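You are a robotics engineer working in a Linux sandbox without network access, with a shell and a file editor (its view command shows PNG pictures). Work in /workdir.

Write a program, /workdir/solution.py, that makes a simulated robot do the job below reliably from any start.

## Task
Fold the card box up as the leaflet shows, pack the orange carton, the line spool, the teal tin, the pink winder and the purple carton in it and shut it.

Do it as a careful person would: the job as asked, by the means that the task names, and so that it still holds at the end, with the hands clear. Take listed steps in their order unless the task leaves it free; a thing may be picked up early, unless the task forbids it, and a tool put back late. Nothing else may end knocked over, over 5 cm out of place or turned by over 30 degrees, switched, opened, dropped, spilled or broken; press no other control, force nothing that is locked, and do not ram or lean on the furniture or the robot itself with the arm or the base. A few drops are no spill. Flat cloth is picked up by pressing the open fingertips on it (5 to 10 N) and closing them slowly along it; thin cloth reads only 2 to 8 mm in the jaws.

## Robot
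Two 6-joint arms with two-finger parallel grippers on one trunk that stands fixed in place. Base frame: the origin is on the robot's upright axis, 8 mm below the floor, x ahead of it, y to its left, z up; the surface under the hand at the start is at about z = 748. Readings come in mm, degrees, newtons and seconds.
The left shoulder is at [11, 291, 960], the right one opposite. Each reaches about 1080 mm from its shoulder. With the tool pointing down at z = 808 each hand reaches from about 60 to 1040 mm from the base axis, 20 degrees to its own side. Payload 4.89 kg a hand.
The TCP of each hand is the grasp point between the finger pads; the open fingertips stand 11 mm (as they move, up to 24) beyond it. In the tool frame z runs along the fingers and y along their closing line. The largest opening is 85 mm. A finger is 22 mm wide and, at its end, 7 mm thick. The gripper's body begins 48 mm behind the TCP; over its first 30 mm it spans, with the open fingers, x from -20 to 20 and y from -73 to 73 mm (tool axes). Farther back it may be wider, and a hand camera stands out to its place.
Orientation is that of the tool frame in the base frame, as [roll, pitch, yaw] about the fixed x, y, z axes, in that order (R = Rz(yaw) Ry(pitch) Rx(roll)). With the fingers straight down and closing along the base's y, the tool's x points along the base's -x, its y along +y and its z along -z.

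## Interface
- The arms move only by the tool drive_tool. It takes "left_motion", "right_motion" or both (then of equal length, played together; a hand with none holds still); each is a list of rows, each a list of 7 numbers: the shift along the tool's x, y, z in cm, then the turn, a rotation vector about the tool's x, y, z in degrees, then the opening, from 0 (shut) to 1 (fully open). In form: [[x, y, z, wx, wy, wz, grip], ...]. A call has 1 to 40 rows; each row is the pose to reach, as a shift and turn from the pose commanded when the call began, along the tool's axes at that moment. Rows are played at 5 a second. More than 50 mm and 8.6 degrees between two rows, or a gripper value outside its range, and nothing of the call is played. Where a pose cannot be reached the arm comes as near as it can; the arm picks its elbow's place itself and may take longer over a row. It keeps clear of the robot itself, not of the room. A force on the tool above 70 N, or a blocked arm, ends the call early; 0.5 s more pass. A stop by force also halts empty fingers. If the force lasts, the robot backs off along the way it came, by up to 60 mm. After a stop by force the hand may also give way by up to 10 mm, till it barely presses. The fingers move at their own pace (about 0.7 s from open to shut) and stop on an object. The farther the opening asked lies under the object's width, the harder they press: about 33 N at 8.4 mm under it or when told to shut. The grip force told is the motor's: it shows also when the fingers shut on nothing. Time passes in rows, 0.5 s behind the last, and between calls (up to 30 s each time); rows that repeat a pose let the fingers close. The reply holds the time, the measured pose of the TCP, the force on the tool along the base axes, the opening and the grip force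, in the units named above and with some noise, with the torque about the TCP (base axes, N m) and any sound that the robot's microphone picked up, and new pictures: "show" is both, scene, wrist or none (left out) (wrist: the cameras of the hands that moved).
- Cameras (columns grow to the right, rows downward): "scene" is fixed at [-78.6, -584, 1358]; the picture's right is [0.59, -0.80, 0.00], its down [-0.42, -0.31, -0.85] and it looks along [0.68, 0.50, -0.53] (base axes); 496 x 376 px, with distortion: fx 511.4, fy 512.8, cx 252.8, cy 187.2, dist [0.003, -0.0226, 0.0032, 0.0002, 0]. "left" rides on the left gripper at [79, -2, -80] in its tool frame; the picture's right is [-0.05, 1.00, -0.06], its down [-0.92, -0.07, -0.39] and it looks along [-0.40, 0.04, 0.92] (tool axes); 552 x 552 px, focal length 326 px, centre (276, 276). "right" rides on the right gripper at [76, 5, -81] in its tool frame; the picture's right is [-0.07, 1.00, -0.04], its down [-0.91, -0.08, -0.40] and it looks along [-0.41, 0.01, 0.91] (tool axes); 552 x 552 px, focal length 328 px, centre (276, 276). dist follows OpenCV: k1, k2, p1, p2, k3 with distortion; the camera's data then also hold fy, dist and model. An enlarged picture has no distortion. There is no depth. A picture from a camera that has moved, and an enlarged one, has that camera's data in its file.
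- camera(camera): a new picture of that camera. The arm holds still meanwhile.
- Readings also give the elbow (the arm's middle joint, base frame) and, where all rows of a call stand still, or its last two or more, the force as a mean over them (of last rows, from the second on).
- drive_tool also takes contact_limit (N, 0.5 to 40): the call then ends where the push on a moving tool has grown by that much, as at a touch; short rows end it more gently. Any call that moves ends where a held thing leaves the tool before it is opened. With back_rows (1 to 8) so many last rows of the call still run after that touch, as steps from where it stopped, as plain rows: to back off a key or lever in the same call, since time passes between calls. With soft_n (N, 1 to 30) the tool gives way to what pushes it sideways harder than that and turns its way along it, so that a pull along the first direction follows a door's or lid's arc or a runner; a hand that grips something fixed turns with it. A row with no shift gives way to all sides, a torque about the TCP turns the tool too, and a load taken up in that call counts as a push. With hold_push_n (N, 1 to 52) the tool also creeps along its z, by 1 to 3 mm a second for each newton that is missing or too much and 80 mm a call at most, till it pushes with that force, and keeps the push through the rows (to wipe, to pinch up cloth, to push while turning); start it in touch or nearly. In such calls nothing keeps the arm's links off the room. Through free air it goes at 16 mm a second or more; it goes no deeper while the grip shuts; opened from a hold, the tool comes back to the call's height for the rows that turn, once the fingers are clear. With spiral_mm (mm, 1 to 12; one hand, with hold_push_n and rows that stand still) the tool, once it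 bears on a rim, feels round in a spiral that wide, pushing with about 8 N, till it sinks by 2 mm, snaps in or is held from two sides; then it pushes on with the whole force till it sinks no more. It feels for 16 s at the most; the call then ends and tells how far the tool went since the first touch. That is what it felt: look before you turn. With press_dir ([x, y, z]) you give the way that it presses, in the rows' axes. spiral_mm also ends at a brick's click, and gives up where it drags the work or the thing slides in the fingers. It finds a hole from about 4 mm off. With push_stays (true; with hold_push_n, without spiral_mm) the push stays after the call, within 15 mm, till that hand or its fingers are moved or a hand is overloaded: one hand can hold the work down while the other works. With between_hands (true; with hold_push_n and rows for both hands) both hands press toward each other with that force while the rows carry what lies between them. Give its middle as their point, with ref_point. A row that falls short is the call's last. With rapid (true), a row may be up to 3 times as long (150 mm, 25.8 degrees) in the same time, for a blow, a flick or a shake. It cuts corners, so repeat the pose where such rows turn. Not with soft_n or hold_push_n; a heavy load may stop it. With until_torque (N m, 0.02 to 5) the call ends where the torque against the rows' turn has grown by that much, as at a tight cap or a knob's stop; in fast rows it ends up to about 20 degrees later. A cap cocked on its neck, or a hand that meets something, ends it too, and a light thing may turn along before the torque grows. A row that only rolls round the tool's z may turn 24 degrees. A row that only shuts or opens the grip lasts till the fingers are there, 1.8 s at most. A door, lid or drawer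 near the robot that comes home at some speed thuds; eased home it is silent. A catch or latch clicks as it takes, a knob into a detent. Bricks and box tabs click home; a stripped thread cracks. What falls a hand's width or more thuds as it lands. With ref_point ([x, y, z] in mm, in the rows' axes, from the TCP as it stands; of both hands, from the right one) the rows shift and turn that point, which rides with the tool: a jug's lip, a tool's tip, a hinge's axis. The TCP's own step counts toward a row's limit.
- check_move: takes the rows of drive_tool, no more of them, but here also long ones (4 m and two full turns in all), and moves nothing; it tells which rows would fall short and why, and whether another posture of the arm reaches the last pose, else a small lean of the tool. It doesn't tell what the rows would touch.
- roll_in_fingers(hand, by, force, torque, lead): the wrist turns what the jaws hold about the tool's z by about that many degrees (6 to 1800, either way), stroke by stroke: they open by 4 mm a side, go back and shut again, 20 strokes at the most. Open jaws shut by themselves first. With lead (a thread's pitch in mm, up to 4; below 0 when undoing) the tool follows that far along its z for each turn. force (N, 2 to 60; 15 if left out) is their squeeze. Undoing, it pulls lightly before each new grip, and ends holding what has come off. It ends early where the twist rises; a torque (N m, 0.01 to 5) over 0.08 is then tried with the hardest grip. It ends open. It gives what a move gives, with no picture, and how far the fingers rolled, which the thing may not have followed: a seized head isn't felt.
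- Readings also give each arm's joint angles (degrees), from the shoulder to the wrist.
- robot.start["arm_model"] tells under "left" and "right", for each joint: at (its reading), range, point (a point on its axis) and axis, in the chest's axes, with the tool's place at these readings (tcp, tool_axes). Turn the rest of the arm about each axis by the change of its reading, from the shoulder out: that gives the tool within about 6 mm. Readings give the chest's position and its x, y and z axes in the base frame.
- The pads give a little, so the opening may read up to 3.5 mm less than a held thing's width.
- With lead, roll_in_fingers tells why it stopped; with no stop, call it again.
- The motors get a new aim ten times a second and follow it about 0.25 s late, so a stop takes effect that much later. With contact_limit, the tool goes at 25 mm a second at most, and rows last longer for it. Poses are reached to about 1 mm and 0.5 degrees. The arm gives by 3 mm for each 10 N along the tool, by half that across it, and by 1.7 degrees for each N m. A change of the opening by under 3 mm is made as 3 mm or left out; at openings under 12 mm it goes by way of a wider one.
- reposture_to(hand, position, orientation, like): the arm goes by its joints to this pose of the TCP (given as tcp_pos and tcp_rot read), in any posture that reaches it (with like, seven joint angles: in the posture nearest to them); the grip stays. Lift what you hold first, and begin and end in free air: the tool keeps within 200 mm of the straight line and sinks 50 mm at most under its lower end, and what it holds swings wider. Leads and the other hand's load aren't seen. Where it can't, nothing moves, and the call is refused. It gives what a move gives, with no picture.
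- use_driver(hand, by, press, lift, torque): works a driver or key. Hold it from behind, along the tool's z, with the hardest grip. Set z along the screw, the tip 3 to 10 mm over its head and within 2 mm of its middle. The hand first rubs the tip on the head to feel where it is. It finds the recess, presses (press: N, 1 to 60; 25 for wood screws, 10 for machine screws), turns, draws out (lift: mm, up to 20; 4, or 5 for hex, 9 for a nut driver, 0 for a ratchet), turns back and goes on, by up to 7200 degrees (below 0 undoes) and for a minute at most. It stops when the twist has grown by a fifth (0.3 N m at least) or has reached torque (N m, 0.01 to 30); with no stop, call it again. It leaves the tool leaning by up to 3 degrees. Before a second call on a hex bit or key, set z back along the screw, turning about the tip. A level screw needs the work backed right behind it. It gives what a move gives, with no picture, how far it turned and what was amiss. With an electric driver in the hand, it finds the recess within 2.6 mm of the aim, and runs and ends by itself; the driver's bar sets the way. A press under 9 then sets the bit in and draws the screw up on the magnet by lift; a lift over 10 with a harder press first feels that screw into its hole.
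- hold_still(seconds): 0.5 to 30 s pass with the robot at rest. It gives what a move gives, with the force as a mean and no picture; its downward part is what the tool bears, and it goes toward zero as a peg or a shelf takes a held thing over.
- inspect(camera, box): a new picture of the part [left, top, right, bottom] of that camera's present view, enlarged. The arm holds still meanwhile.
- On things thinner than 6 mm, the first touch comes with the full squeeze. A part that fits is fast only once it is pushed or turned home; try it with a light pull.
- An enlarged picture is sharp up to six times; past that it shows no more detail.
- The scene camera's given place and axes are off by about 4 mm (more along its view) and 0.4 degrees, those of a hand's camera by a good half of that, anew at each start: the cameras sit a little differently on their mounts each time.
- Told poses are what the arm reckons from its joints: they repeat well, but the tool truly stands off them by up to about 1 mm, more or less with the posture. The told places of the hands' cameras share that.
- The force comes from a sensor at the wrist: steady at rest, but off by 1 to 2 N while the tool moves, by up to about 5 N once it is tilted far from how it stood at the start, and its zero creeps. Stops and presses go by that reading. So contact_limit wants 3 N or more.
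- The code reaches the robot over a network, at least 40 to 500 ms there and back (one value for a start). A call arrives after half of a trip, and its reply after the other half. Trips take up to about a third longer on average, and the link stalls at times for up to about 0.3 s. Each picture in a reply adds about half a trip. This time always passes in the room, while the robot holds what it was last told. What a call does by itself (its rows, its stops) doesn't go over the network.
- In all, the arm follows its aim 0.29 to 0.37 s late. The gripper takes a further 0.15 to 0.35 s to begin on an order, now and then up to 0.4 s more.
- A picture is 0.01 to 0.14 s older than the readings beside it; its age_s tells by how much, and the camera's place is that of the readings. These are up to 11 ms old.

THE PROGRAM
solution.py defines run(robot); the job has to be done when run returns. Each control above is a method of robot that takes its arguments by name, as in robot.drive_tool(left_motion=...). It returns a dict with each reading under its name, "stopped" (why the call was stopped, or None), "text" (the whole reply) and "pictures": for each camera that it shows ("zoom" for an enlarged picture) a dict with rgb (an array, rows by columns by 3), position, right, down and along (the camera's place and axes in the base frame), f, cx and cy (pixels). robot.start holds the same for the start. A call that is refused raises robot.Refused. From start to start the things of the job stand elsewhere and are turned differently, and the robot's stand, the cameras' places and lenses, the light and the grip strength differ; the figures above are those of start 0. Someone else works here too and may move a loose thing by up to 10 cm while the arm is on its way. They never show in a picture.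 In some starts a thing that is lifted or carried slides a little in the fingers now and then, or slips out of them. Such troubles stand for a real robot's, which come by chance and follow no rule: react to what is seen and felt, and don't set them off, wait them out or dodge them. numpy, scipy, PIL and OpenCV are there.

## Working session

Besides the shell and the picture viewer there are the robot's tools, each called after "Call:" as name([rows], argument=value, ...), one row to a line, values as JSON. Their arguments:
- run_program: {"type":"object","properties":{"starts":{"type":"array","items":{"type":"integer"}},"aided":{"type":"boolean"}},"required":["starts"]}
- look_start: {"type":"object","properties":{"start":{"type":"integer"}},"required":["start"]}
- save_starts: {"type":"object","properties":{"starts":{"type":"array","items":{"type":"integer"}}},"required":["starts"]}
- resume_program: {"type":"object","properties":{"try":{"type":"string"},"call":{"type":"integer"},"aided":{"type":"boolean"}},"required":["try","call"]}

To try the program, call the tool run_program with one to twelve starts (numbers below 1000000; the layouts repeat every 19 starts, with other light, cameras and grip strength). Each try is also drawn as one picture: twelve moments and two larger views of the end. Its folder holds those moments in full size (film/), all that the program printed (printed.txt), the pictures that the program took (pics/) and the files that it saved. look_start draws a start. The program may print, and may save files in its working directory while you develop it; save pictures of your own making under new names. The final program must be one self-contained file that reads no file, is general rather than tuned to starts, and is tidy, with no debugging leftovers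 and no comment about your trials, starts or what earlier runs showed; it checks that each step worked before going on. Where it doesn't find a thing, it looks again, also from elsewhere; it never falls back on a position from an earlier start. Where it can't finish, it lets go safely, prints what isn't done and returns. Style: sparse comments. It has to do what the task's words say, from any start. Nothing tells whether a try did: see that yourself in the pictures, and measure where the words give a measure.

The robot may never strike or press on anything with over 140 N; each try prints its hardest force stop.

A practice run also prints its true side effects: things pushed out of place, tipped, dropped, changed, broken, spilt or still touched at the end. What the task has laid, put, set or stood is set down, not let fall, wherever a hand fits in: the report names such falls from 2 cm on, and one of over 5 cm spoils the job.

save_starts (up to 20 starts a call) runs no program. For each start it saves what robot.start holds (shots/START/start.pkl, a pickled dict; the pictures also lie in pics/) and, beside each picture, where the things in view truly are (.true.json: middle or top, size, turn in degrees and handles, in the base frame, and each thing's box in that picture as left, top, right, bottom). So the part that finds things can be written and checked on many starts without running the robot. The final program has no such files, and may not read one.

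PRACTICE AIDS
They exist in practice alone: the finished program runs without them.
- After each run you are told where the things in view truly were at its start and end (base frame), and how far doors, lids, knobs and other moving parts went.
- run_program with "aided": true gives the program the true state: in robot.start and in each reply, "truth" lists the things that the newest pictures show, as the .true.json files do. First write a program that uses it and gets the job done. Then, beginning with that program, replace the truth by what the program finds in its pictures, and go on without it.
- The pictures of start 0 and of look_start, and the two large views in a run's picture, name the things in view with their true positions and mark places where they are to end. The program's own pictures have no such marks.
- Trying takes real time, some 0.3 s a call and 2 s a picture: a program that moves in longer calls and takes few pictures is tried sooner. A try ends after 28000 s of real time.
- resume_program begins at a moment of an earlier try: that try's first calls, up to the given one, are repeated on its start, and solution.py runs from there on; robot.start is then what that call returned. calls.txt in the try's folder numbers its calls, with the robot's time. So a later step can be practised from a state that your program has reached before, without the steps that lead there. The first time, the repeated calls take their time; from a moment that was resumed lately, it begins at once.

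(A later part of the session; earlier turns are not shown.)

View /workdir/v/a.png

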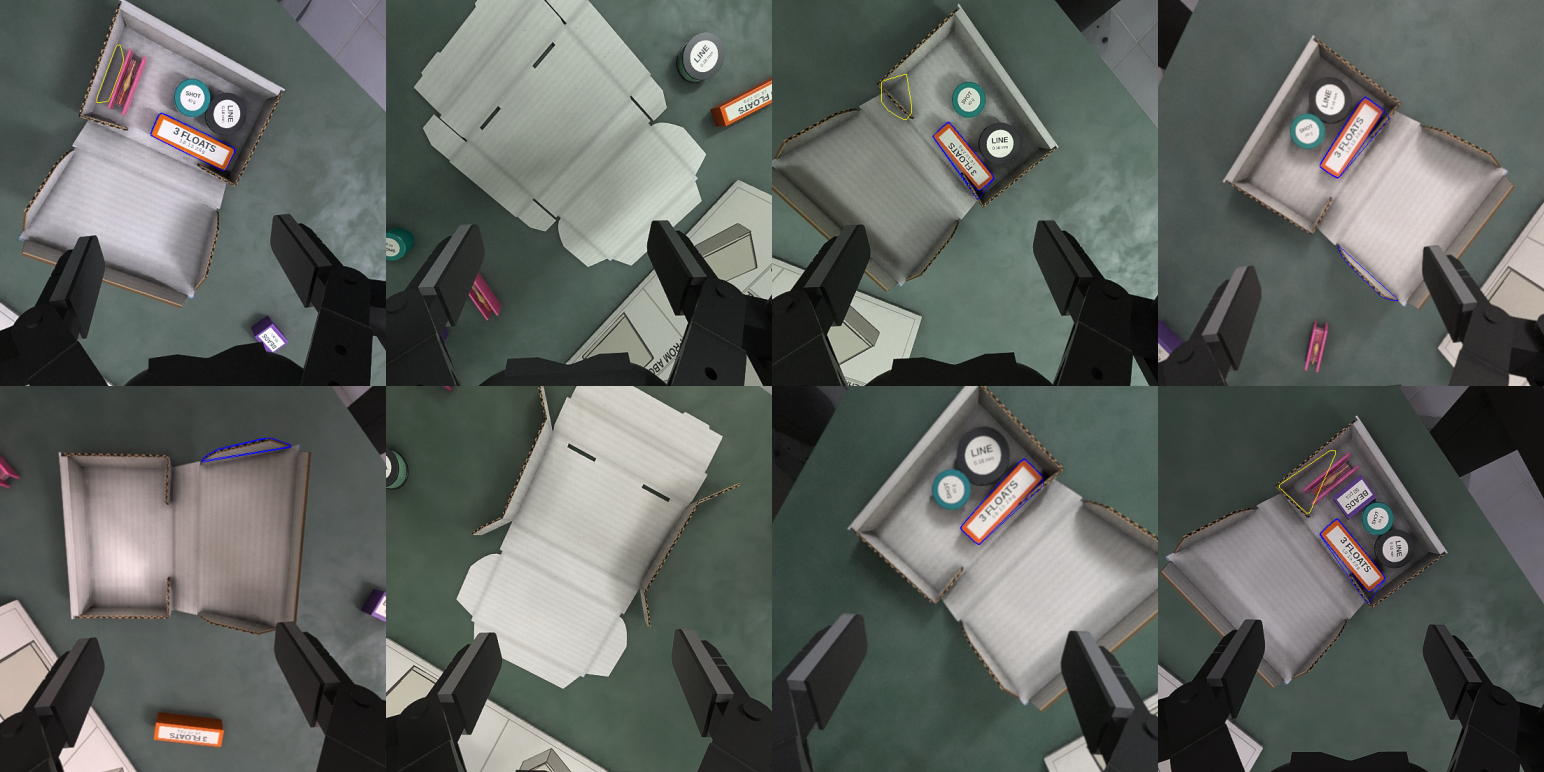

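```bash
cd /workdir && wc -l base.py see.py things.py job.py dev.py mk && cat base.py
```

```text
  206 base.py
  223 see.py
  209 things.py
  813 job.py
  118 dev.py
   13 mk
 1582 total
"""Folds the card box, packs five things in it and shuts it. Lengths are in mm, angles in degrees."""
from collections import namedtuple
from itertools import product

import cv2
import numpy as np
from scipy.optimize import least_squares
from scipy.spatial.transform import Rotation as Rot

LEFT, RIGHT = HANDS = ("left", "right")
SIGN = {LEFT: 1, RIGHT: -1}
OTHER = {LEFT: RIGHT, RIGHT: LEFT}
BASES = {h: np.array([60.0, 420 * s, 960]) for h, s in SIGN.items()}
DOWN = np.diag([-1.0, 1.0, -1.0])
X, Y, Z = np.eye(3)
norm = np.linalg.norm


class Missed(Exception):
    """A step did not come out as meant."""


def expect(condition, complaint):
    if not condition:
        raise Missed(complaint)


def vec(*a):
    return np.array(a, float)


def rot(axis, deg):
    return Rot.from_rotvec(vec(*axis) * deg, degrees=True).as_matrix()


def rz(deg):
    return rot(Z, deg)


def sin(deg):
    return np.sin(np.radians(deg))


def cos(deg):
    return np.cos(np.radians(deg))


def wrap(deg, period=360):
    return (deg + period / 2) % period - period / 2


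def bearing_of(v):
    return np.degrees(np.arctan2(v[1], v[0]))


def reach(width):
    """How far the fingertips stand beyond the TCP at this opening."""
    return np.sqrt(57.2 ** 2 - (max(width, 0.0) / 2 - 5.2) ** 2) - 33.0


def tip(p, R, width=0.0):
    """The pose that puts the point between the fingertips at p."""
    return vec(*p) - R[:, 2] * reach(width), R, width


def tool(camera, lean=0.0):
    """Fingers down with the camera at a bearing, the wrist then leant toward the camera's side."""
    return rot([-sin(camera), cos(camera), 0], lean) @ rz(camera - 180) @ DOWN


def split(R):
    """A tool's lean, as a rotation vector, and its camera's bearing within the wrist's range."""
    axis = np.cross(-Z, R[:, 2])
    lean = axis / max(norm(axis), 1e-9) * np.degrees(np.arctan2(norm(axis), -R[2, 2]))
    x = Rot.from_rotvec(-lean, degrees=True).apply(R[:, 0])
    return vec(*lean[:2], bearing_of(x) % 360)


def blend(a, b, t):
    u, v, bearing = split(a[1]) * (1 - t) + split(b[1]) * t
    return a[0] + (b[0] - a[0]) * t, rot([u, v, 0], 1) @ tool(bearing), b[2]


def stretch(hand, pose):
    """The span that the upper arm and the forearm have to bridge."""
    p, R, _ = pose
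    s = SIGN[hand]
    wrist = p - 242 * R[:, 2] - BASES[hand]
    heading = bearing_of(wrist) + s * np.degrees(np.arcsin(min(1, 134 / norm(wrist[:2]))))
    across = vec(-sin(heading), cos(heading), 0)
    link = np.cross(R[:, 2], across)
    return norm(wrist + s * 134 * across - 100 * link / norm(link))


def reaches(hand, pose):
    return stretch(hand, pose) < 790 and abs(split(pose[1])[2] - 180 + 18 * SIGN[hand]) <= 128


def drawn_in(hand, pose):
    """The pose, brought as much nearer to the arm's base as it takes to reach it."""
    p, R, width = pose
    inward = (BASES[hand] - p) * (1, 1, 0)
    return next((p + t * inward, R, width) for t in np.arange(0, 0.7, 0.005)
                if stretch(hand, (p + t * inward, R, width)) < 790 or t > 0.6)


class Frame:
    def __init__(self, origin, yaw):
        self.o, self.yaw, self.R = vec(*origin), yaw, rz(yaw)

    def point(self, p):
        return self.o + np.asarray(p, float) @ self.R.T

    def local(self, p):
        return (np.asarray(p, float) - self.o) @ self.R

    def tip(self, p, R, width=0.0):
        return tip(self.point(p), self.R @ R, width)


class Arms:
    """Drives the hands through poses: TCP, tool axes and opening."""

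    def __init__(self, robot):
        self.robot, self.last = robot, robot.start
        self.table, self.headroom, self.clicked = 742.0, 170, False
        self.offset = {h: np.zeros(3) for h in HANDS}
        self.mount = {h: np.zeros(6) for h in HANDS}
        self.cmd = {h: (*self.pose(h), self.width(h)) for h in HANDS}

    def pose(self, h):
        R = Rot.from_euler("xyz", self.last[h + "_tcp_rot"], degrees=True).as_matrix()
        return vec(*self.last[h + "_tcp_pos"]) - self.offset[h], R

    def width(self, h):
        return self.last[h + "_gripper_width"]

    def force(self, h):
        return vec(*self.last[h + "_contact_force"])

    def fingertip(self, h):
        p, R = self.pose(h)
        return p + R[:, 2] * reach(self.width(h))

    def sync(self, hands):
        for h in hands:
            self.cmd[h] = (*self.pose(h), self.cmd[h][2])

    def drive(self, paths, step=45.0, wait=0, **options):
        """Play the hands' paths together; tell whether a touch that was asked for ended them."""
        paths = {h: [self.cmd[h], *path, *path[-1:] * wait] for h, path in paths.items()}
        marks = list(zip(*paths.values()))
        rows = []
        for before, after in zip(marks, marks[1:]):
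            legs = list(zip(before, after))
            count = int(max(max(norm(b[0] - a[0]) / step, norm(split(b[1]) - split(a[1])) / 8) for a, b in legs)) + 1
            rows += [[blend(a, b, (k + 1) / count) for a, b in legs] for k in range(count)]
        for first in range(0, len(rows), 40):
            poses = dict(zip(paths, zip(*rows[first:first + 40])))
            motions = {h + "_motion": [self.row(h, *pose) for pose in poses[h]] for h in paths}
            self.last = self.robot.drive_tool(**motions, **options)
            self.cmd.update({h: poses[h][-1] for h in paths})
            self.clicked |= "click" in self.last["text"]
            if self.last["stopped"]:
                self.sync(HANDS)
                expect("as was asked" in self.last["stopped"], self.last["stopped"])
                return True
            if "out of reach" in self.last["text"]:
                self.sync(paths)
                raise Missed("a pose is out of reach")
        return False

    def row(self, h, p, R, width):
        p0, R0, _ = self.cmd[h]
        turn = Rot.from_matrix(R0.T @ R).as_rotvec(degrees=True)
        return np.r_[(p - p0) @ R0 / 10, turn, np.clip(width / 85, 0, 1)].tolist()

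    def move(self, h, *poses, **options):
        return self.drive({h: poses}, **options)

    def lower(self, h, pose):
        """Go where nothing should be in the way."""
        expect(not self.move(h, pose, step=5, contact_limit=9), "the fingers met something")

    def travel(self, goals, **options):
        """Bring empty hands to poses in free air, passing over the box."""
        def high(h, p, R, width):
            return drawn_in(h, (vec(*p[:2], max(p[2], self.table + self.headroom)), R, width))

        self.drive({h: [high(h, *self.cmd[h]), high(h, *goal), goal] for h, goal in goals.items()}, wait=1, **options)
        self.sync(goals)

    def look(self, goals):
        """Views from these poses, or from as near them as the arms reach."""
        self.travel({h: drawn_in(h, goal) for h, goal in goals.items()}, show="wrist")
        return [self.view(h) for h in goals]

    def view(self, h):
        return View(self.last["pictures"][h], self.pose(h), self.mount[h], self.offset[h])

    def release(self, h, by=60):
        p, R, width = self.cmd[h]
        self.move(h, (p + by * Z, R, width + 25), step=8)

    def pause(self, seconds):
        self.last = self.robot.hold_still(seconds=seconds)
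```

```bash
cd /workdir && cat things.py
```

```text
SIZES = {"orange carton": (92, 26, 20), "line spool": (50, 50, 18), "teal tin": (42, 42, 20),
         "pink winder": (70, 20, 19), "purple carton": (46, 34, 20)}
ORANGE, SPOOL, TIN, WINDER, PURPLE = SIZES
HUES = {ORANGE: (20, 17), WINDER: (330, 23), PURPLE: (270, 33), TIN: (180, 35)}
LABELS = {ORANGE: (80.5, 18.2), SPOOL: (33.3, 33.3), TIN: (28.3, 28.3), PURPLE: (40.5, 23.8)}
CARRY_HEIGHT = 47
Grip = namedtuple("Grip", "hand R across opening height room")


def solid(name, scale):
    """Points that span a thing, about its middle."""
    rim = [(cos(a), sin(a)) for a in range(0, 360, 15)] if name in (SPOOL, TIN) else product((1, -1), (1, -1))
    return np.array([(x, y, z) for x, y in rim for z in (1, -1)]) * SIZES[name] * scale / 2


class Thing:
    """A thing that lies flat: the middle of its foot, the bearing of its length, its size against the usual one."""

    def __init__(self, name, foot, yaw, scale, doubt=0.0):
        self.name, self.foot, self.yaw, self.scale, self.doubt = name, foot, yaw, scale, doubt
        self.length, self.width, self.height = vec(*SIZES[name]) * scale
        self.round, self.waist = name in (SPOOL, TIN), 7
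        self.radius = self.width / 2 if self.round else np.hypot(self.length, self.width) / 2

    def holds(self):
        """The ways to take it: the camera's bearing, the width between the fingers, and a drawback."""
        turns = range(0, 360, 15) if self.round else (90, 270) if self.name == PURPLE else (0, 180)
        return [(self.yaw + turn, self.length if self.name == PURPLE else self.width, 0) for turn in turns]

    def gap(self, points):
        """The distance of points from the thing's outline."""
        q = abs(Frame(self.foot, self.yaw).local(points)[..., :2])
        if self.round:
            return norm(q, axis=-1) - self.radius
        q = q - vec(self.length, self.width) / 2
        return norm(np.maximum(q, 0), axis=-1) + np.minimum(q.max(-1), 0)


class Askew(Thing):
    """A thing in any posture."""

    def __init__(self, name, middle, axes, scale, doubt):
        self.axes, self.points = axes, solid(name, scale) @ axes.T
        depth = self.points[:, 2].max()
        super().__init__(name, middle - depth * Z, bearing_of(axes[:, 0]), scale, doubt)
        self.top, self.waist = middle[2] + depth, depth - 3

    def holds(self):
        lines = [rz(bearing_of(self.axes[:, 2]) + a) @ X for a in range(0, 180, 15)] if self.round else self.axes.T
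        holds = []
        for line, turn in product(lines, (90, 270)):
            across, on_faces = np.ptp(self.points @ rz(bearing_of(line))[:, 0]), abs(line @ self.axes[:, 2])
            slant = min(on_faces, np.sqrt(abs(1 - on_faces ** 2))) if self.round else abs(line[2])
            if across < 77 and slant < 0.75:
                holds.append((bearing_of(line) + turn, across, 30 * slant + 10 * on_faces))
        return holds


def finger_spots(camera, opening):
    """Where the fingers stand around the grasp point, seen from above."""
    spots = [(x, s * (opening / 2 + y), 0) for x, y, s in product((-11, 0, 11), (0, 6, 12), (1, -1))]
    return spots @ rz(camera).T


def has_hue(name, hue):
    return abs(wrap(hue - HUES[name][0])) < HUES[name][1]


def blobs(mask):
    contours, tree = cv2.findContours(np.uint8(mask), cv2.RETR_CCOMP, cv2.CHAIN_APPROX_SIMPLE)
    for k, contour in enumerate(contours):
        if tree[0, k, 3] < 0 and len(contour) > 3:
            hull = cv2.convexHull(contour)[:, 0]
            if 100 < cv2.contourArea(hull) < 40000:
                spread = hull[:, None] + 0.4 * np.array([(1, 0), (0, 1), (-1, 0), (0, -1)])
                yield cv2.convexHull(np.float32(spread.reshape(-1, 2)))[:, 0]


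def rectangle(points):
    centre, (a, b), yaw = cv2.minAreaRect(np.float32(points[:, :2]))
    return centre, max(a, b), min(a, b), yaw + 90 * (b > a)


def greenness(view):
    return np.float32(np.log(cv2.blur(view.rgb, (5, 5)) + 4.0) @ [-0.5, 1, -0.5])


def outlines(view, name, z):
    """The outlines of the patches that have a thing's colour, by three standards of strictness."""
    hue, saturation, value = cv2.split(cv2.cvtColor(np.float32(view.rgb), cv2.COLOR_RGB2HSV))
    if name == SPOOL:
        green = greenness(view)
        grey = (green < np.percentile(green, 75) - 0.055) & (cv2.blur(saturation, (3, 3)) < 0.4)
        table = np.median(value[green > np.percentile(green, 60)])
        masks = [cv2.morphologyEx(np.uint8(grey & (value < table * most)), cv2.MORPH_OPEN, np.ones((5, 5), np.uint8))
                 for most in (0.7, 0.85, 1.0)]
    else:
        masks = [np.uint8(has_hue(name, hue) & (saturation > least + 0.2 * (name == TIN)) & (saturation * value > 18))
                 for least in (0.22, 0.35, 0.5)]
    bridge = int(7 * view.f / max(view.eye[2] - z, 100)) * 2 + 1 if name == WINDER else 5
    for mask in masks:
        yield from blobs(cv2.morphologyEx(mask, cv2.MORPH_CLOSE, np.ones((bridge, bridge), np.uint8)))


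def by_colour(view, z):
    """Things told by their coloured outline."""
    for name in (ORANGE, WINDER, PURPLE):
        length, width, height = SIZES[name]
        for hull in outlines(view, name, z):
            top, bottom = view.ground(hull, z + height), view.ground(hull, z)
            area, foot = cv2.intersectConvexConvex(np.float32(top[:, :2]), np.float32(bottom[:, :2]))
            if area > 0.5 * length * width and view.sees(top).all():
                centre, a, b, yaw = rectangle(foot[:, 0])
                doubt = norm([(a / length - 1) / 0.25, (b - width * a / length) / 7, (1 - area / (a * b)) / 0.3])
                yield Thing(name, vec(*centre, z), yaw, a / length, doubt)


def by_label(view, z):
    """Things told by their white label and the colour of the rim around it."""
    rgb = np.float32(view.rgb)
    turn = np.arange(0, 360, 10)
    circle = np.c_[cos(turn), sin(turn), 0 * turn]
    square = circle / abs(circle).max(1, keepdims=True)
    for level in range(60, 255, 8):
        for hull, (name, (length, width)) in product(blobs(view.grey > level), LABELS.items()):
            edge = view.ground(hull, z + SIZES[name][2])
            centre, a, b, yaw = rectangle(edge)
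            scale = (a + b) / (length + width)
            fill = cv2.contourArea(np.float32(edge[:, :2])) / (a * b) / (np.pi / 4 if length == width else 1)
            doubt = norm([(scale - 1) / 0.25, (b - width * scale) / 4, (fill - 1) / 0.17])
            if doubt > 1 or not view.sees(edge).all():
                continue
            sizes = np.array([vec(a, b, 0) / 4, vec(a, b, 0) / 2 - 2.2, vec(a, b, 0) / 2 + 2.2])
            rings = Frame([*centre, edge[0, 2]], yaw).point(sizes[:, None] * (circle if length == width else square))
            core, inside, around = view.sample(rgb, rings)
            label, rim = np.percentile(inside, 70, axis=0) + 1, np.median(around, axis=0) + 1
            contrast = label.min() - rim.min()
            hue, saturation, value = cv2.cvtColor(np.float32([[rim / label]]), cv2.COLOR_RGB2HSV)[0, 0]
            fits = saturation < 0.23 and value < 0.75 if name == SPOOL else saturation > 0.13 and has_hue(name, hue)
            even = label.min() > 0.88 * np.percentile(core.min(1), 70) and (around.min(1) < level).mean() > 0.9
            if fits and even and contrast > 0.15 * label.min():
                yield Thing(name, vec(*centre, z), yaw, scale, np.hypot(doubt, (level - rim.min()) / contrast * 2 - 1))


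def find_things(views, z):
    sightings = [(thing.doubt + norm(thing.foot - view.eye) / 300, thing)
                 for view in views for thing in (*by_colour(view, z), *by_label(view, z)) if thing.doubt < 1]
    found = {}
    for _, thing in sorted(sightings, key=lambda sighting: sighting[0]):
        if thing.name not in found and all(other.gap(thing.foot) > 0 for other in found.values()):
            found[thing.name] = thing
    return found


def patches(view, name, z):
    """The places and outlines of the patches that could be a thing in some posture."""
    length, width, height = SIZES[name]
    for hull in outlines(view, name, z):
        edge = view.ground(hull, z + 20)
        centre, a, b, _ = rectangle(edge)
        if 0.8 * width < a < 1.35 * norm(SIZES[name]) and 0.6 * height < b < 1.4 * np.hypot(width, height) \
                and view.sees(edge).all():
            yield vec(*centre, z + 20), hull


def fit_solid(views, name, near, scale):
    """A thing's posture from its outline in several views; None if they do not show it near this point."""
    rays = np.array([(cos(a), sin(a)) for a in range(0, 360, 10)]).T
    extents = [[(hull @ rays).max(0) for place, hull in patches(view, name, near[2] - 20) if norm(place - near) < 45]
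               for view in views]
    seen = [(view, np.median(extent, axis=0)) for view, extent in zip(views, extents) if extent]
    if len(seen) < 2:
        return None
    points = solid(name, scale)

    def residuals(x):
        placed = Rot.from_rotvec(x[3:], degrees=True).apply(points) + x[:3]
        return np.concatenate([(view.project(placed) @ rays).max(0) - extent for view, extent in seen])

    starts = Rot.from_euler("xyz", list(product((-60, 0, 60), (-50, 0, 50), (0, 60, 120))), degrees=True)
    fit = min((least_squares(residuals, np.r_[near, turn], loss="soft_l1", max_nfev=30)
               for turn in starts.as_rotvec(degrees=True)), key=lambda fit: fit.cost)
    doubt = np.mean(abs(fit.fun)) / 2
    return Askew(name, fit.x[:3], rot(fit.x[3:], 1), scale, doubt) if doubt < 1 else None


def table_map(views, box, things):
    """Points around the flat blank, and how far each lies from anything but bare table, the blank and the things."""
    points = grid(box.point(BLANK_MIDDLE), 520, 520, 5)
    around = abs(norm(points - box.point(BLANK_MIDDLE), axis=2) - 200) < 30
    votes, blank = 0, False
    for view in views:
        seen = view.sees(points)
        card = view.sample(silhouette(view, box, {}), points) * seen > 0
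        if card.any() and (seen & around).any():
            green = view.sample(greenness(view), points)
            green -= np.median(green[card])
            usual = np.median(green[seen & around])
            votes = votes + seen * np.where((green > max(0.035, usual / 2)) & (green < usual + 0.12), 1, -1)
            blank = blank | card
    free = (votes > 0) | (cv2.dilate(np.uint8(blank), np.ones((7, 7), np.uint8)) > 0)
    for thing in things:
        free |= thing.gap(points) < 22
    free = cv2.medianBlur(np.uint8(free), 5)
    _, islands, stats, _ = cv2.connectedComponentsWithStats(1 - free)
    free[stats[islands, cv2.CC_STAT_AREA] < 60] = 1
    return points, 5 * cv2.distanceTransform(np.pad(free, 1), cv2.DIST_L2, 5)[1:-1, 1:-1]
```

```bash
cd /workdir && sed -n 1,420p job.py
```

```text
class Bench(Arms):
    """Keeps track of the box and the things on the table, and moves them about."""

    def __init__(self, robot):
        super().__init__(robot)
        self.box, self.folds, self.things = None, {}, {}
        self.centre = vec(620, np.mean([self.pose(h)[0][1] for h in HANDS]), self.table)
        self.middle, self.sweep = BLANK_MIDDLE, 228
        self.spots = self.room = None
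        self.sight = None, None
        self.lost, self.scales, self.placed, self.held = {}, {}, set(), None
        self.postures, self.tipped, self.focus = [], False, 30
        self.tries = 0

    def rest(self, *hands, aside=280, height=170):
        goals = {h: tip(self.centre + vec(-40, aside * SIGN[h], height), tool(110 * SIGN[h])) for h in hands}
        goals = {h: drawn_in(h, goal) for h, goal in goals.items() if norm(goal[0] - self.cmd[h][0]) > 20}
        if goals:
            self.travel(goals)

    def overview(self, ahead, aside, height, camera):
        """Look with both hands, one on either side of the working place."""
        views = self.look({h: tip(self.centre + vec(ahead, aside * s, height), tool(camera * s), 85)
                           for h, s in SIGN.items()})
        self.note(views)
        return views

    def look_down(self, h, point, height, shifts=((0, 0),)):
        """Look with one hand from straight above a point, or shifted from there along the tool's axes."""
        self.rest(OTHER[h])
        axes = [tool(camera * SIGN[h], -15) for camera in np.roll((130, 170, 210, 250, 90), -self.tries)]
        poses = [(point + height * Z - R @ vec(78, 0, -80), R, 85) for R in axes]
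        p, R, width = min(poses, key=lambda pose: max(stretch(h, pose), 790))
        return [self.look({h: (p + R[:, :2] @ shift * (1, 1, 0), R, width)})[0] for shift in shifts]

    def inside(self, thing):
        return "inner" in self.folds and all(abs(self.box.local(thing.foot)[:2]) < (90, 57))

    def note(self, views):
        """Remember where these views show things, on the table or on the box's floor."""
        seen = {name: thing for name, thing in find_things(views, self.table).items() if not self.inside(thing)}
        if "back" in self.folds:
            seen.update({name: thing for name, thing in find_things(views, self.table + CARD).items()
                         if self.inside(thing)})
        self.things.update(seen)
        for name, thing in seen.items():
            self.scales.setdefault(name, thing.scale)

    def find_blank(self):
        """Find the blank, feel the table's height, and learn from the blank how the cameras sit."""
        self.centre[1] += (0, 120, -240, 120)[self.tries % 4]
        for _ in range(3):
            views = self.overview(0, 170, 390, 90)
            self.box, _ = refine(views, search(views, self.centre, [{}]), {})
            before, self.centre = self.centre, self.box.point(BLANK_MIDDLE)
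            if norm(self.centre - before) < 120:
                break
        pairs = [views] + [self.overview(*how) for how in ((0, 310, 390, 90), (40, 120, 250, 40), (-60, 120, 250, 180))]
        expect(max(likeness([v], *refine([v], self.box, {})) for v in pairs[-1]) > 0.25, "the blank is not to be seen")
        heights = {h: self.feel_floor(h) + self.offset[h][2] for h in HANDS}
        self.headroom = 90
        self.table = self.centre[2] = self.box.o[2] = np.mean(list(heights.values()))
        for h, views in zip(HANDS, zip(*pairs)):
            self.offset[h][2] = heights[h] - self.table
            self.box, _ = refine(views, self.box, {}, calibrate=True)
            expect(likeness(views, self.box, {}) > 0.75, "the views of the blank disagree")
            self.mount[h] = views[0].mount
        self.sync(HANDS)
        views = sum(pairs, [])
        self.note(views)
        self.spots, self.room = table_map(views, self.box, self.things.values())
        near, far = np.sort([norm((self.spots - BASES[h])[..., :2], axis=2) for h in HANDS], axis=0)
        merit = (np.minimum(self.room, 215) - 0.1 * norm(self.spots - self.centre, axis=2)
                 - 0.3 * np.maximum(far - 820, 0) - 0.3 * np.maximum(540 - near, 0))
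        self.centre = self.spots.reshape(-1, 3)[merit.argmax()].copy()

    def feel_floor(self, h):
        R = tool(120 * SIGN[h])
        self.rest(OTHER[h])
        self.travel({h: tip(self.box.point([0, 10, 40]), R)})
        expect(self.move(h, tip(self.box.point([0, 10, -35]), R), step=2, contact_limit=5), "no table was felt")
        return self.fingertip(h)[2] - CARD

    def fit_box(self, view, frame):
        """Take over the box's place, and the posture of its back wall and lid, if a view bears them out."""
        if self.postures:
            fits = [refine([view], frame, {**self.folds, **posture}, free=list(posture)) for posture in self.postures]
            frame, folds = max(fits, key=lambda fit: likeness([view], *fit))
            found = likeness([view], frame, folds) > 0.4
        else:
            flat = [name for name, (R, _) in placements(frame, self.folds).items() if R[2, 2] > 0.99]
            frame, folds = refine([view], frame, self.folds, flat)
            found = likeness([view], frame, folds, LID) > 0.6
        if found:
            self.box, self.folds = frame, folds
        return found

    def locate(self, h):
        """Look at the box where it should be, and look for it if it is not there."""
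        if self.sight[0] is self.last:
            return self.sight[1]
        if self.tipped:
            self.lay_down(h)
        frame = self.box
        for _ in range(2):
            view, = self.look_down(h, frame.point([0, self.focus, 0]), 310)
            if self.fit_box(view, frame):
                self.note([view])
                self.sight = self.last, view
                return view
            shapes = [{**self.folds, **posture} for posture in self.postures or [{}]]
            frame = search([view, *self.overview(0, 170, 390, 90)], self.box.point(BLANK_MIDDLE), shapes)
        raise Missed("the box is not to be seen")

    def lay_down(self, h):
        """Rock the box from its lid back onto its floor."""
        R = tool(180)
        self.rest(OTHER[h])
        self.travel({h: self.box.tip([-20, 36, 60], R)})
        self.move(h, self.box.tip([-20, 34, CARD], R), step=5, contact_limit=5)
        self.tipped = False

    def pinch(self, h, point, R):
        """Take a wall of the box by its faces, coming along the fingers."""
        self.travel({h: self.box.tip(point - 45 * R[:, 2], R, 30)})
        self.lower(h, self.box.tip(point, R, 30))
        self.move(h, self.box.tip(point, R), wait=4)
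        expect(0.8 < self.width(h) < 6, "the wall is not in the fingers")

    def let_go(self, h):
        p, R, _ = self.cmd[h]
        self.move(h, (p, R, 30), wait=3)
        self.move(h, (p - 45 * R[:, 2], R, 30), step=20)

    def turn_box(self, h, yaw):
        """Slide the box by a side wall to the working place, turned to this bearing; give a view of it there."""
        for _ in range(6):
            view = self.locate(h)
            if self.clear_space():
                continue
            start, turn = self.box.point(self.middle), wrap(yaw - self.box.yaw)
            if abs(turn) < 10 and norm(start - self.centre) < 25:
                return view
            frames = [Frame(start + (self.centre - start) * t - rz(self.box.yaw + turn * t) @ self.middle,
                            self.box.yaw + turn * t) for t in np.linspace(0, 1, int(abs(turn) / 7) + 2)]
            ways = []
            for h, s, camera in product(HANDS, (1, -1), (90, -90)):
                grip = vec(91.5 * s, 15, 27), tool(camera)
                poses = [frame.tip(grip[0] + 1.5 * Z, grip[1]) for frame in frames]
                count = ([reaches(h, pose) for pose in poses] + [False]).index(False)
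                if self.folds.get(("side", s)) and count > 1:
                    ways.append((count - max(stretch(h, p) for p in poses[:count]) / 1000, h, grip, poses[:count]))
            expect(ways, "no hand reaches the box's wall")
            _, h, grip, poses = max(ways, key=lambda way: way[0])
            self.rest(OTHER[h])
            self.pinch(h, *grip)
            self.move(h, *poses, step=15)
            self.things = {name: thing for name, thing in self.things.items() if not self.inside(thing)}
            self.box = frames[len(poses) - 1]
            self.let_go(h)
        raise Missed("the box does not come into place")

    def lane(self, points):
        """The nearest points on the way from the box's middle to the working place."""
        start = self.box.point(self.middle)
        way = self.centre - start
        return start + np.clip((points - start) @ way / (way @ way + 1), 0, 1)[..., None] * way

    def clear_space(self):
        """Set aside the things that lie where the box has to turn; tell whether there were any."""
        names = [name for name, thing in self.things.items()
                 if not self.inside(thing) and thing.gap(self.lane(thing.foot)) < self.sweep]
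        for name in names:
            self.attempt(self.set_aside, name)
        return bool(names)

    def set_aside(self, name):
        thing, grip = self.approach(name)
        spot = self.free_spot(thing, grip.hand, self.sweep + 8)
        self.grasp(thing, grip)
        self.carry(grip, *self.detour(thing.foot, spot), spot)
        self.set_down(grip, spot)
        self.things[name] = Thing(name, spot, thing.yaw, thing.scale)

    def free_spot(self, thing, h, margin):
        """The nearest place on the bare table that leaves this margin around the box's middle."""
        span = norm((self.spots - BASES[h])[..., :2], axis=2)
        lacks = [margin + thing.radius - norm(self.spots - self.lane(self.spots), axis=2),
                 max(thing.radius + 25, 65) - self.room, 380 - span, span - 840,
                 *(thing.radius + 32 - other.gap(self.spots) for other in self.others(thing))]
        cost = norm(self.spots - thing.foot, axis=2) + 30 * np.maximum(lacks, 0).sum(0)
        return self.spots.reshape(-1, 3)[cost.argmin()]

    def glances(self, h, place):
        """Views for a search: first from above where a thing was last, then from all around."""
        yield self.look_down(h, place, 310)
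        for stand in (0, 170, 390, 90), (0, 330, 330, 90), (-90, 230, 300, 170), (40, 230, 300, 45), (0, 480, 330, 100):
            yield self.overview(*stand)

    def nearer_hand(self, point):
        return min(HANDS, key=lambda h: norm(point - BASES[h]))

    def seek(self, name):
        """Find a thing in whatever posture, and measure that from three sides."""
        last = vec(*self.lost.get(name, self.box.o)[:2], self.table)
        tried = []
        for views in self.glances(self.nearer_hand(last), last):
            places = [thing.foot + 20 * Z for thing in find_things(views, self.table).values() if thing.name == name]
            places += sorted((place for view in views for place, _ in patches(view, name, self.table)),
                             key=lambda place: norm(place - last))
            for place in places:
                distances = norm(self.spots - place, axis=2)
                if (self.room * (distances < 35)).any() and all(norm(place - other) > 30 for other in tried):
                    tried.append(place)
                    close = self.look_down(self.nearer_hand(place), place, 235, ((0, 80), (-90, 0), (0, -80)))
                    thing = fit_solid(close, name, place, self.scales.get(name, 1))
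                    thing = thing or find_things(close, self.table).get(name)
                    if thing:
                        return thing
        raise Missed(f"the {name} is not to be seen")

    def recover(self, name):
        """Find a thing again; if it leans or stands on edge, lay it flat on the table."""
        for _ in range(4):
            found = self.seek(name)
            thing = self.things[name] = Thing(name, vec(*found.foot[:2], self.table), found.yaw, found.scale)
            thing.foot[2] += CARD * self.inside(thing)
            if isinstance(found, Askew):
                if name == ORANGE and abs(found.axes[2, 1]) > 0.7:
                    thing.width, thing.height = thing.height, thing.width
                if found.top > thing.foot[2] + thing.height + 8:
                    self.lay_flat(found)
                    continue
            self.lost.pop(name, None)
            return thing
        raise Missed(f"the {name} does not lie flat")

    def where(self, name):
        return self.recover(name) if name in self.lost or name not in self.things else self.things[name]

    def lay_flat(self, thing):
        grip = self.hover(thing)
        h, R = grip.hand, grip.R
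        spot = self.free_spot(thing, h, self.sweep + 8)
        face = thing.axes[:, 2] @ R
        lean = np.clip(wrap(np.degrees(np.arctan2(face[0], face[2])), 180), -38, 38) * (abs(face[1]) < 0.7)
        level = min((tool(camera * SIGN[h], lean) for camera in range(45, 290, 20)),
                    key=lambda R: abs(stretch(h, tip(spot, R)) - 450))
        depth = (thing.points @ R @ level[2]).max()
        self.grasp(thing, grip)
        self.carry(grip, *self.detour(thing.foot, spot), spot)
        self.carry(grip._replace(R=level), spot)
        self.set_down(grip._replace(R=level, height=depth - 6), spot)
        self.lost[thing.name] = spot

    def others(self, thing):
        return [other for other in self.things.values() if other.name != thing.name]

    def detour(self, start, end):
        """Points that lead a carried thing around the box, once its lid is raised."""
        a, b = self.box.local([start, end])
        if not self.postures or max(a[1], b[1]) < -100:
            return []
        side = np.copysign(1, max(a[0], b[0], key=abs) if b[1] > -100 else a[0])
        return self.box.point([(side * max(side * p[0], 165), min(p[1], 260), 0) for p in (a, b)])

    def plan_grip(self, thing):
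        """The grip that leaves the fingers most room; it leans only where no upright hand reaches."""
        best = -np.inf, None
        for h, (camera, across, drawback), play, lean in product(HANDS, thing.holds(), (10, 7, 4), (0, 10, 20, 30)):
            toward = np.cross(Z, BASES[h] - thing.foot)
            R, opening = rot(toward / norm(toward), lean) @ tool(camera), min(across + 2 * play, 85)
            height = max(thing.waist, 2 + abs(R[2, :2]) @ (11, opening / 2 + 7))
            if reaches(h, tip(thing.foot + height * Z, R, opening)):
                room = self.room_at(thing.foot + height * Z + finger_spots(camera, opening), thing, self.inside(thing))
                strain = (abs(wrap(camera - 150 * SIGN[h])) + SIGN[h] * (self.centre - thing.foot)[1]) / 60
                merit = 3 * room + play / 2 - strain - lean - height - drawback
                best = max(best, (merit, Grip(h, R, across, opening, height, room)), key=lambda way: way[0])
        expect(best[1], f"no hand reaches the {thing.name}")
        return best[1]

    def room_at(self, points, thing, inside):
        """How clear sets of points are of the box's walls and the other things, up to what is enough."""
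        x, y, z = np.moveaxis(self.box.local(points), -1, 0)
        if inside:
            walls = np.minimum.reduce([90 - abs(x), 52 + y, np.clip(46 - abs(x), 54 - y, 66 - y)])
        else:
            walls = np.maximum(abs(x) - 94, abs(y) - 61)
        gaps = [np.maximum(other.gap(points), z - 25) for other in self.others(thing)]
        return np.minimum(np.min([np.maximum(walls, z - 41), *gaps], axis=(0, -1)), 4)

    def hover(self, thing):
        grip = self.plan_grip(thing)
        self.rest(OTHER[grip.hand])
        self.look({grip.hand: tip(thing.foot + (grip.height + 68) * Z, grip.R, 85)})
        return grip

    def approach(self, name):
        """Bring a hand over a thing and look at it from there; look around if it is gone."""
        for _ in range(5):
            if name in self.lost or name not in self.things:
                thing = self.recover(name)
                return thing, self.hover(thing)
            h = self.hover(self.things[name]).hand
            before = self.things.pop(name).foot
            self.note([self.view(h)])
            thing = self.things.get(name)
            if not thing:
                self.lost[name] = before
            elif norm(thing.foot - before) < 40:
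                grip, self.scales[name] = self.plan_grip(thing), thing.scale
                return thing, grip if grip.hand == h else self.hover(thing)
        raise Missed(f"the {name} does not stay in one place")

    def grasp(self, thing, grip):
        """Close on a thing no harder than it takes, and lift it."""
        h, R, point = grip.hand, grip.R, thing.foot + grip.height * Z
        self.lost[thing.name] = thing.foot
        self.move(h, tip(point + 58 * Z, R, grip.opening), tip(point + 38 * Z, R, grip.opening), step=20)
        self.lower(h, tip(point, R, grip.opening))
        for squeeze in range(3, 16, 4):
            self.move(h, tip(point, R, grip.across - squeeze), wait=3)
            if self.last[h + "_finger_force"] > 14:
                break
        self.held = thing.name, h
        self.carry(grip, thing.foot)

    def carry(self, grip, *spots, **options):
        h, z = grip.hand, self.table + CARRY_HEIGHT + grip.height
        self.move(h, *[tip([x, y, z], grip.R, self.cmd[h][2]) for x, y, _ in spots], step=25, wait=1, **options)
        expect(self.last[h + "_finger_force"] > 6, "nothing is in the fingers")
        self.sync([h])

    def set_down(self, grip, foot):
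        """Lower the held thing till it bears and let go. If that is too high, its posture counts as unknown."""
        h, R, point = grip.hand, grip.R, foot + grip.height * Z
        self.move(h, tip(point + 38 * Z, R, self.cmd[h][2]), step=12)
        self.move(h, tip(point - 3 * Z, R, self.cmd[h][2]), step=3, contact_limit=5)
        self.lost[self.held[0]] = foot
        if self.fingertip(h)[2] < point[2] + 5:
            del self.lost[self.held[0]]
        self.things.pop(self.held[0], None)
        self.held = None
        self.move(h, tip(self.fingertip(h), R, self.width(h) + 6), wait=3)
        self.move(h, tip(point + 53 * Z, R, self.cmd[h][2]), step=12)

    def retreat(self):
        """Set down and let go of whatever is held or pressed, and raise the hands."""
        if self.held:
            self.lost[self.held[0]], self.held = self.fingertip(self.held[1]), None
        for h, _ in product(sorted(HANDS, key=lambda h: self.force(h)[2]), range(3)):
            if self.fingertip(h)[2] < self.table + 135:
                try:
                    self.sync([h])
                    p, R, width = self.cmd[h]
                    if self.width(h) > 14 and self.last[h + "_finger_force"] > 10 > self.force(h)[2]:
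                        self.move(h, (p - (self.fingertip(h)[2] - self.table) * Z, R, width), step=3, contact_limit=5)
                    p, width = self.pose(h)[0], self.width(h) + 8
                    self.move(h, (p, R, width), wait=3)
                    self.move(h, drawn_in(h, (vec(*p[:2], self.table + 190), R, width)), step=12)
                except (Missed, self.robot.Refused):
                    continue

    def attempt(self, step, *args):
        for self.tries in range(6):
            try:
                return step(*args)
            except (Missed, self.robot.Refused) as trouble:
                complaint, self.sight = str(trouble), (None, None)
                self.retreat()
        raise Missed(complaint)


class Crease:
    """A panel that lies on the table: a point on its crease, the bearing away from that, and its depth."""

    def __init__(self, box, point, bearing, depth):
        self.box, self.point, self.bearing, self.depth = box, vec(*point, 0), bearing, depth
        self.out = vec(cos(bearing), sin(bearing), 0)

    def at(self, r, z, lean=0):
        """The pose with the shut fingertips' leading edge r outside the crease and z over the table."""
        R = tool(self.bearing, lean)
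        return self.box.tip(self.point + r * self.out + z * Z + 11 * R[:, 0], R)

    def rub(self, angle, push, drag):
        """Press on the panel's cut edge and drag it upward, by aiming as far past it as the arm gives."""
        drag *= min(1, angle / 15)
        return self.at(self.depth * cos(angle) - 0.4 * (push * cos(angle) + drag * sin(angle)),
                       self.depth * sin(angle) + 0.33 * (drag * cos(angle) - push * sin(angle)), 0.13 * push)

    def face(self, angle, r, lean):
        """Bear on the panel's outer face."""
        return self.at(r * cos(angle) + 1.5 * sin(angle), 1.5 + r * sin(angle) - 1.5 * cos(angle), lean)

    def scoop(self, angle, r, lean, under):
        """Let the panel's edge rest on the side of the leaning fingers."""
        return self.at(r * cos(angle) - under * sin(lean), max(r * sin(angle) - under * cos(lean), 22 * sin(lean)), lean)


class Job(Bench):
    """The leaflet's steps. Card springs back by about half, so free folds are made far past square."""

    def hold(self, h, spot, camera, lean=20, width=30):
        """Hold the card down on the table with parted fingertips."""
        self.travel({h: self.box.tip([*spot, 50], tool(camera, lean), width)})
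        self.press(h, spot, camera, lean, width)

    def press(self, h, spot, camera, lean=20, width=30):
        R, z = tool(camera, lean), CARD + 11 * sin(lean)
        self.lower(h, self.box.tip([*spot, z + 7], R, width))
        self.move(h, self.box.tip([*spot, z - 19.5], R, width), step=5)
        expect(self.force(h)[2] > 20, "the card is not held down")

    def hold_lid(self, h):
        """Hold the lid flat; if it was raised, that tips the tray up."""
        s = SIGN[h]
        arc = [self.box.tip(HINGE + rot(X, a) @ vec(35 * s, 115, 0) + vec(0, -22, 5), tool(90 - 90 * s, 20), 30)
```

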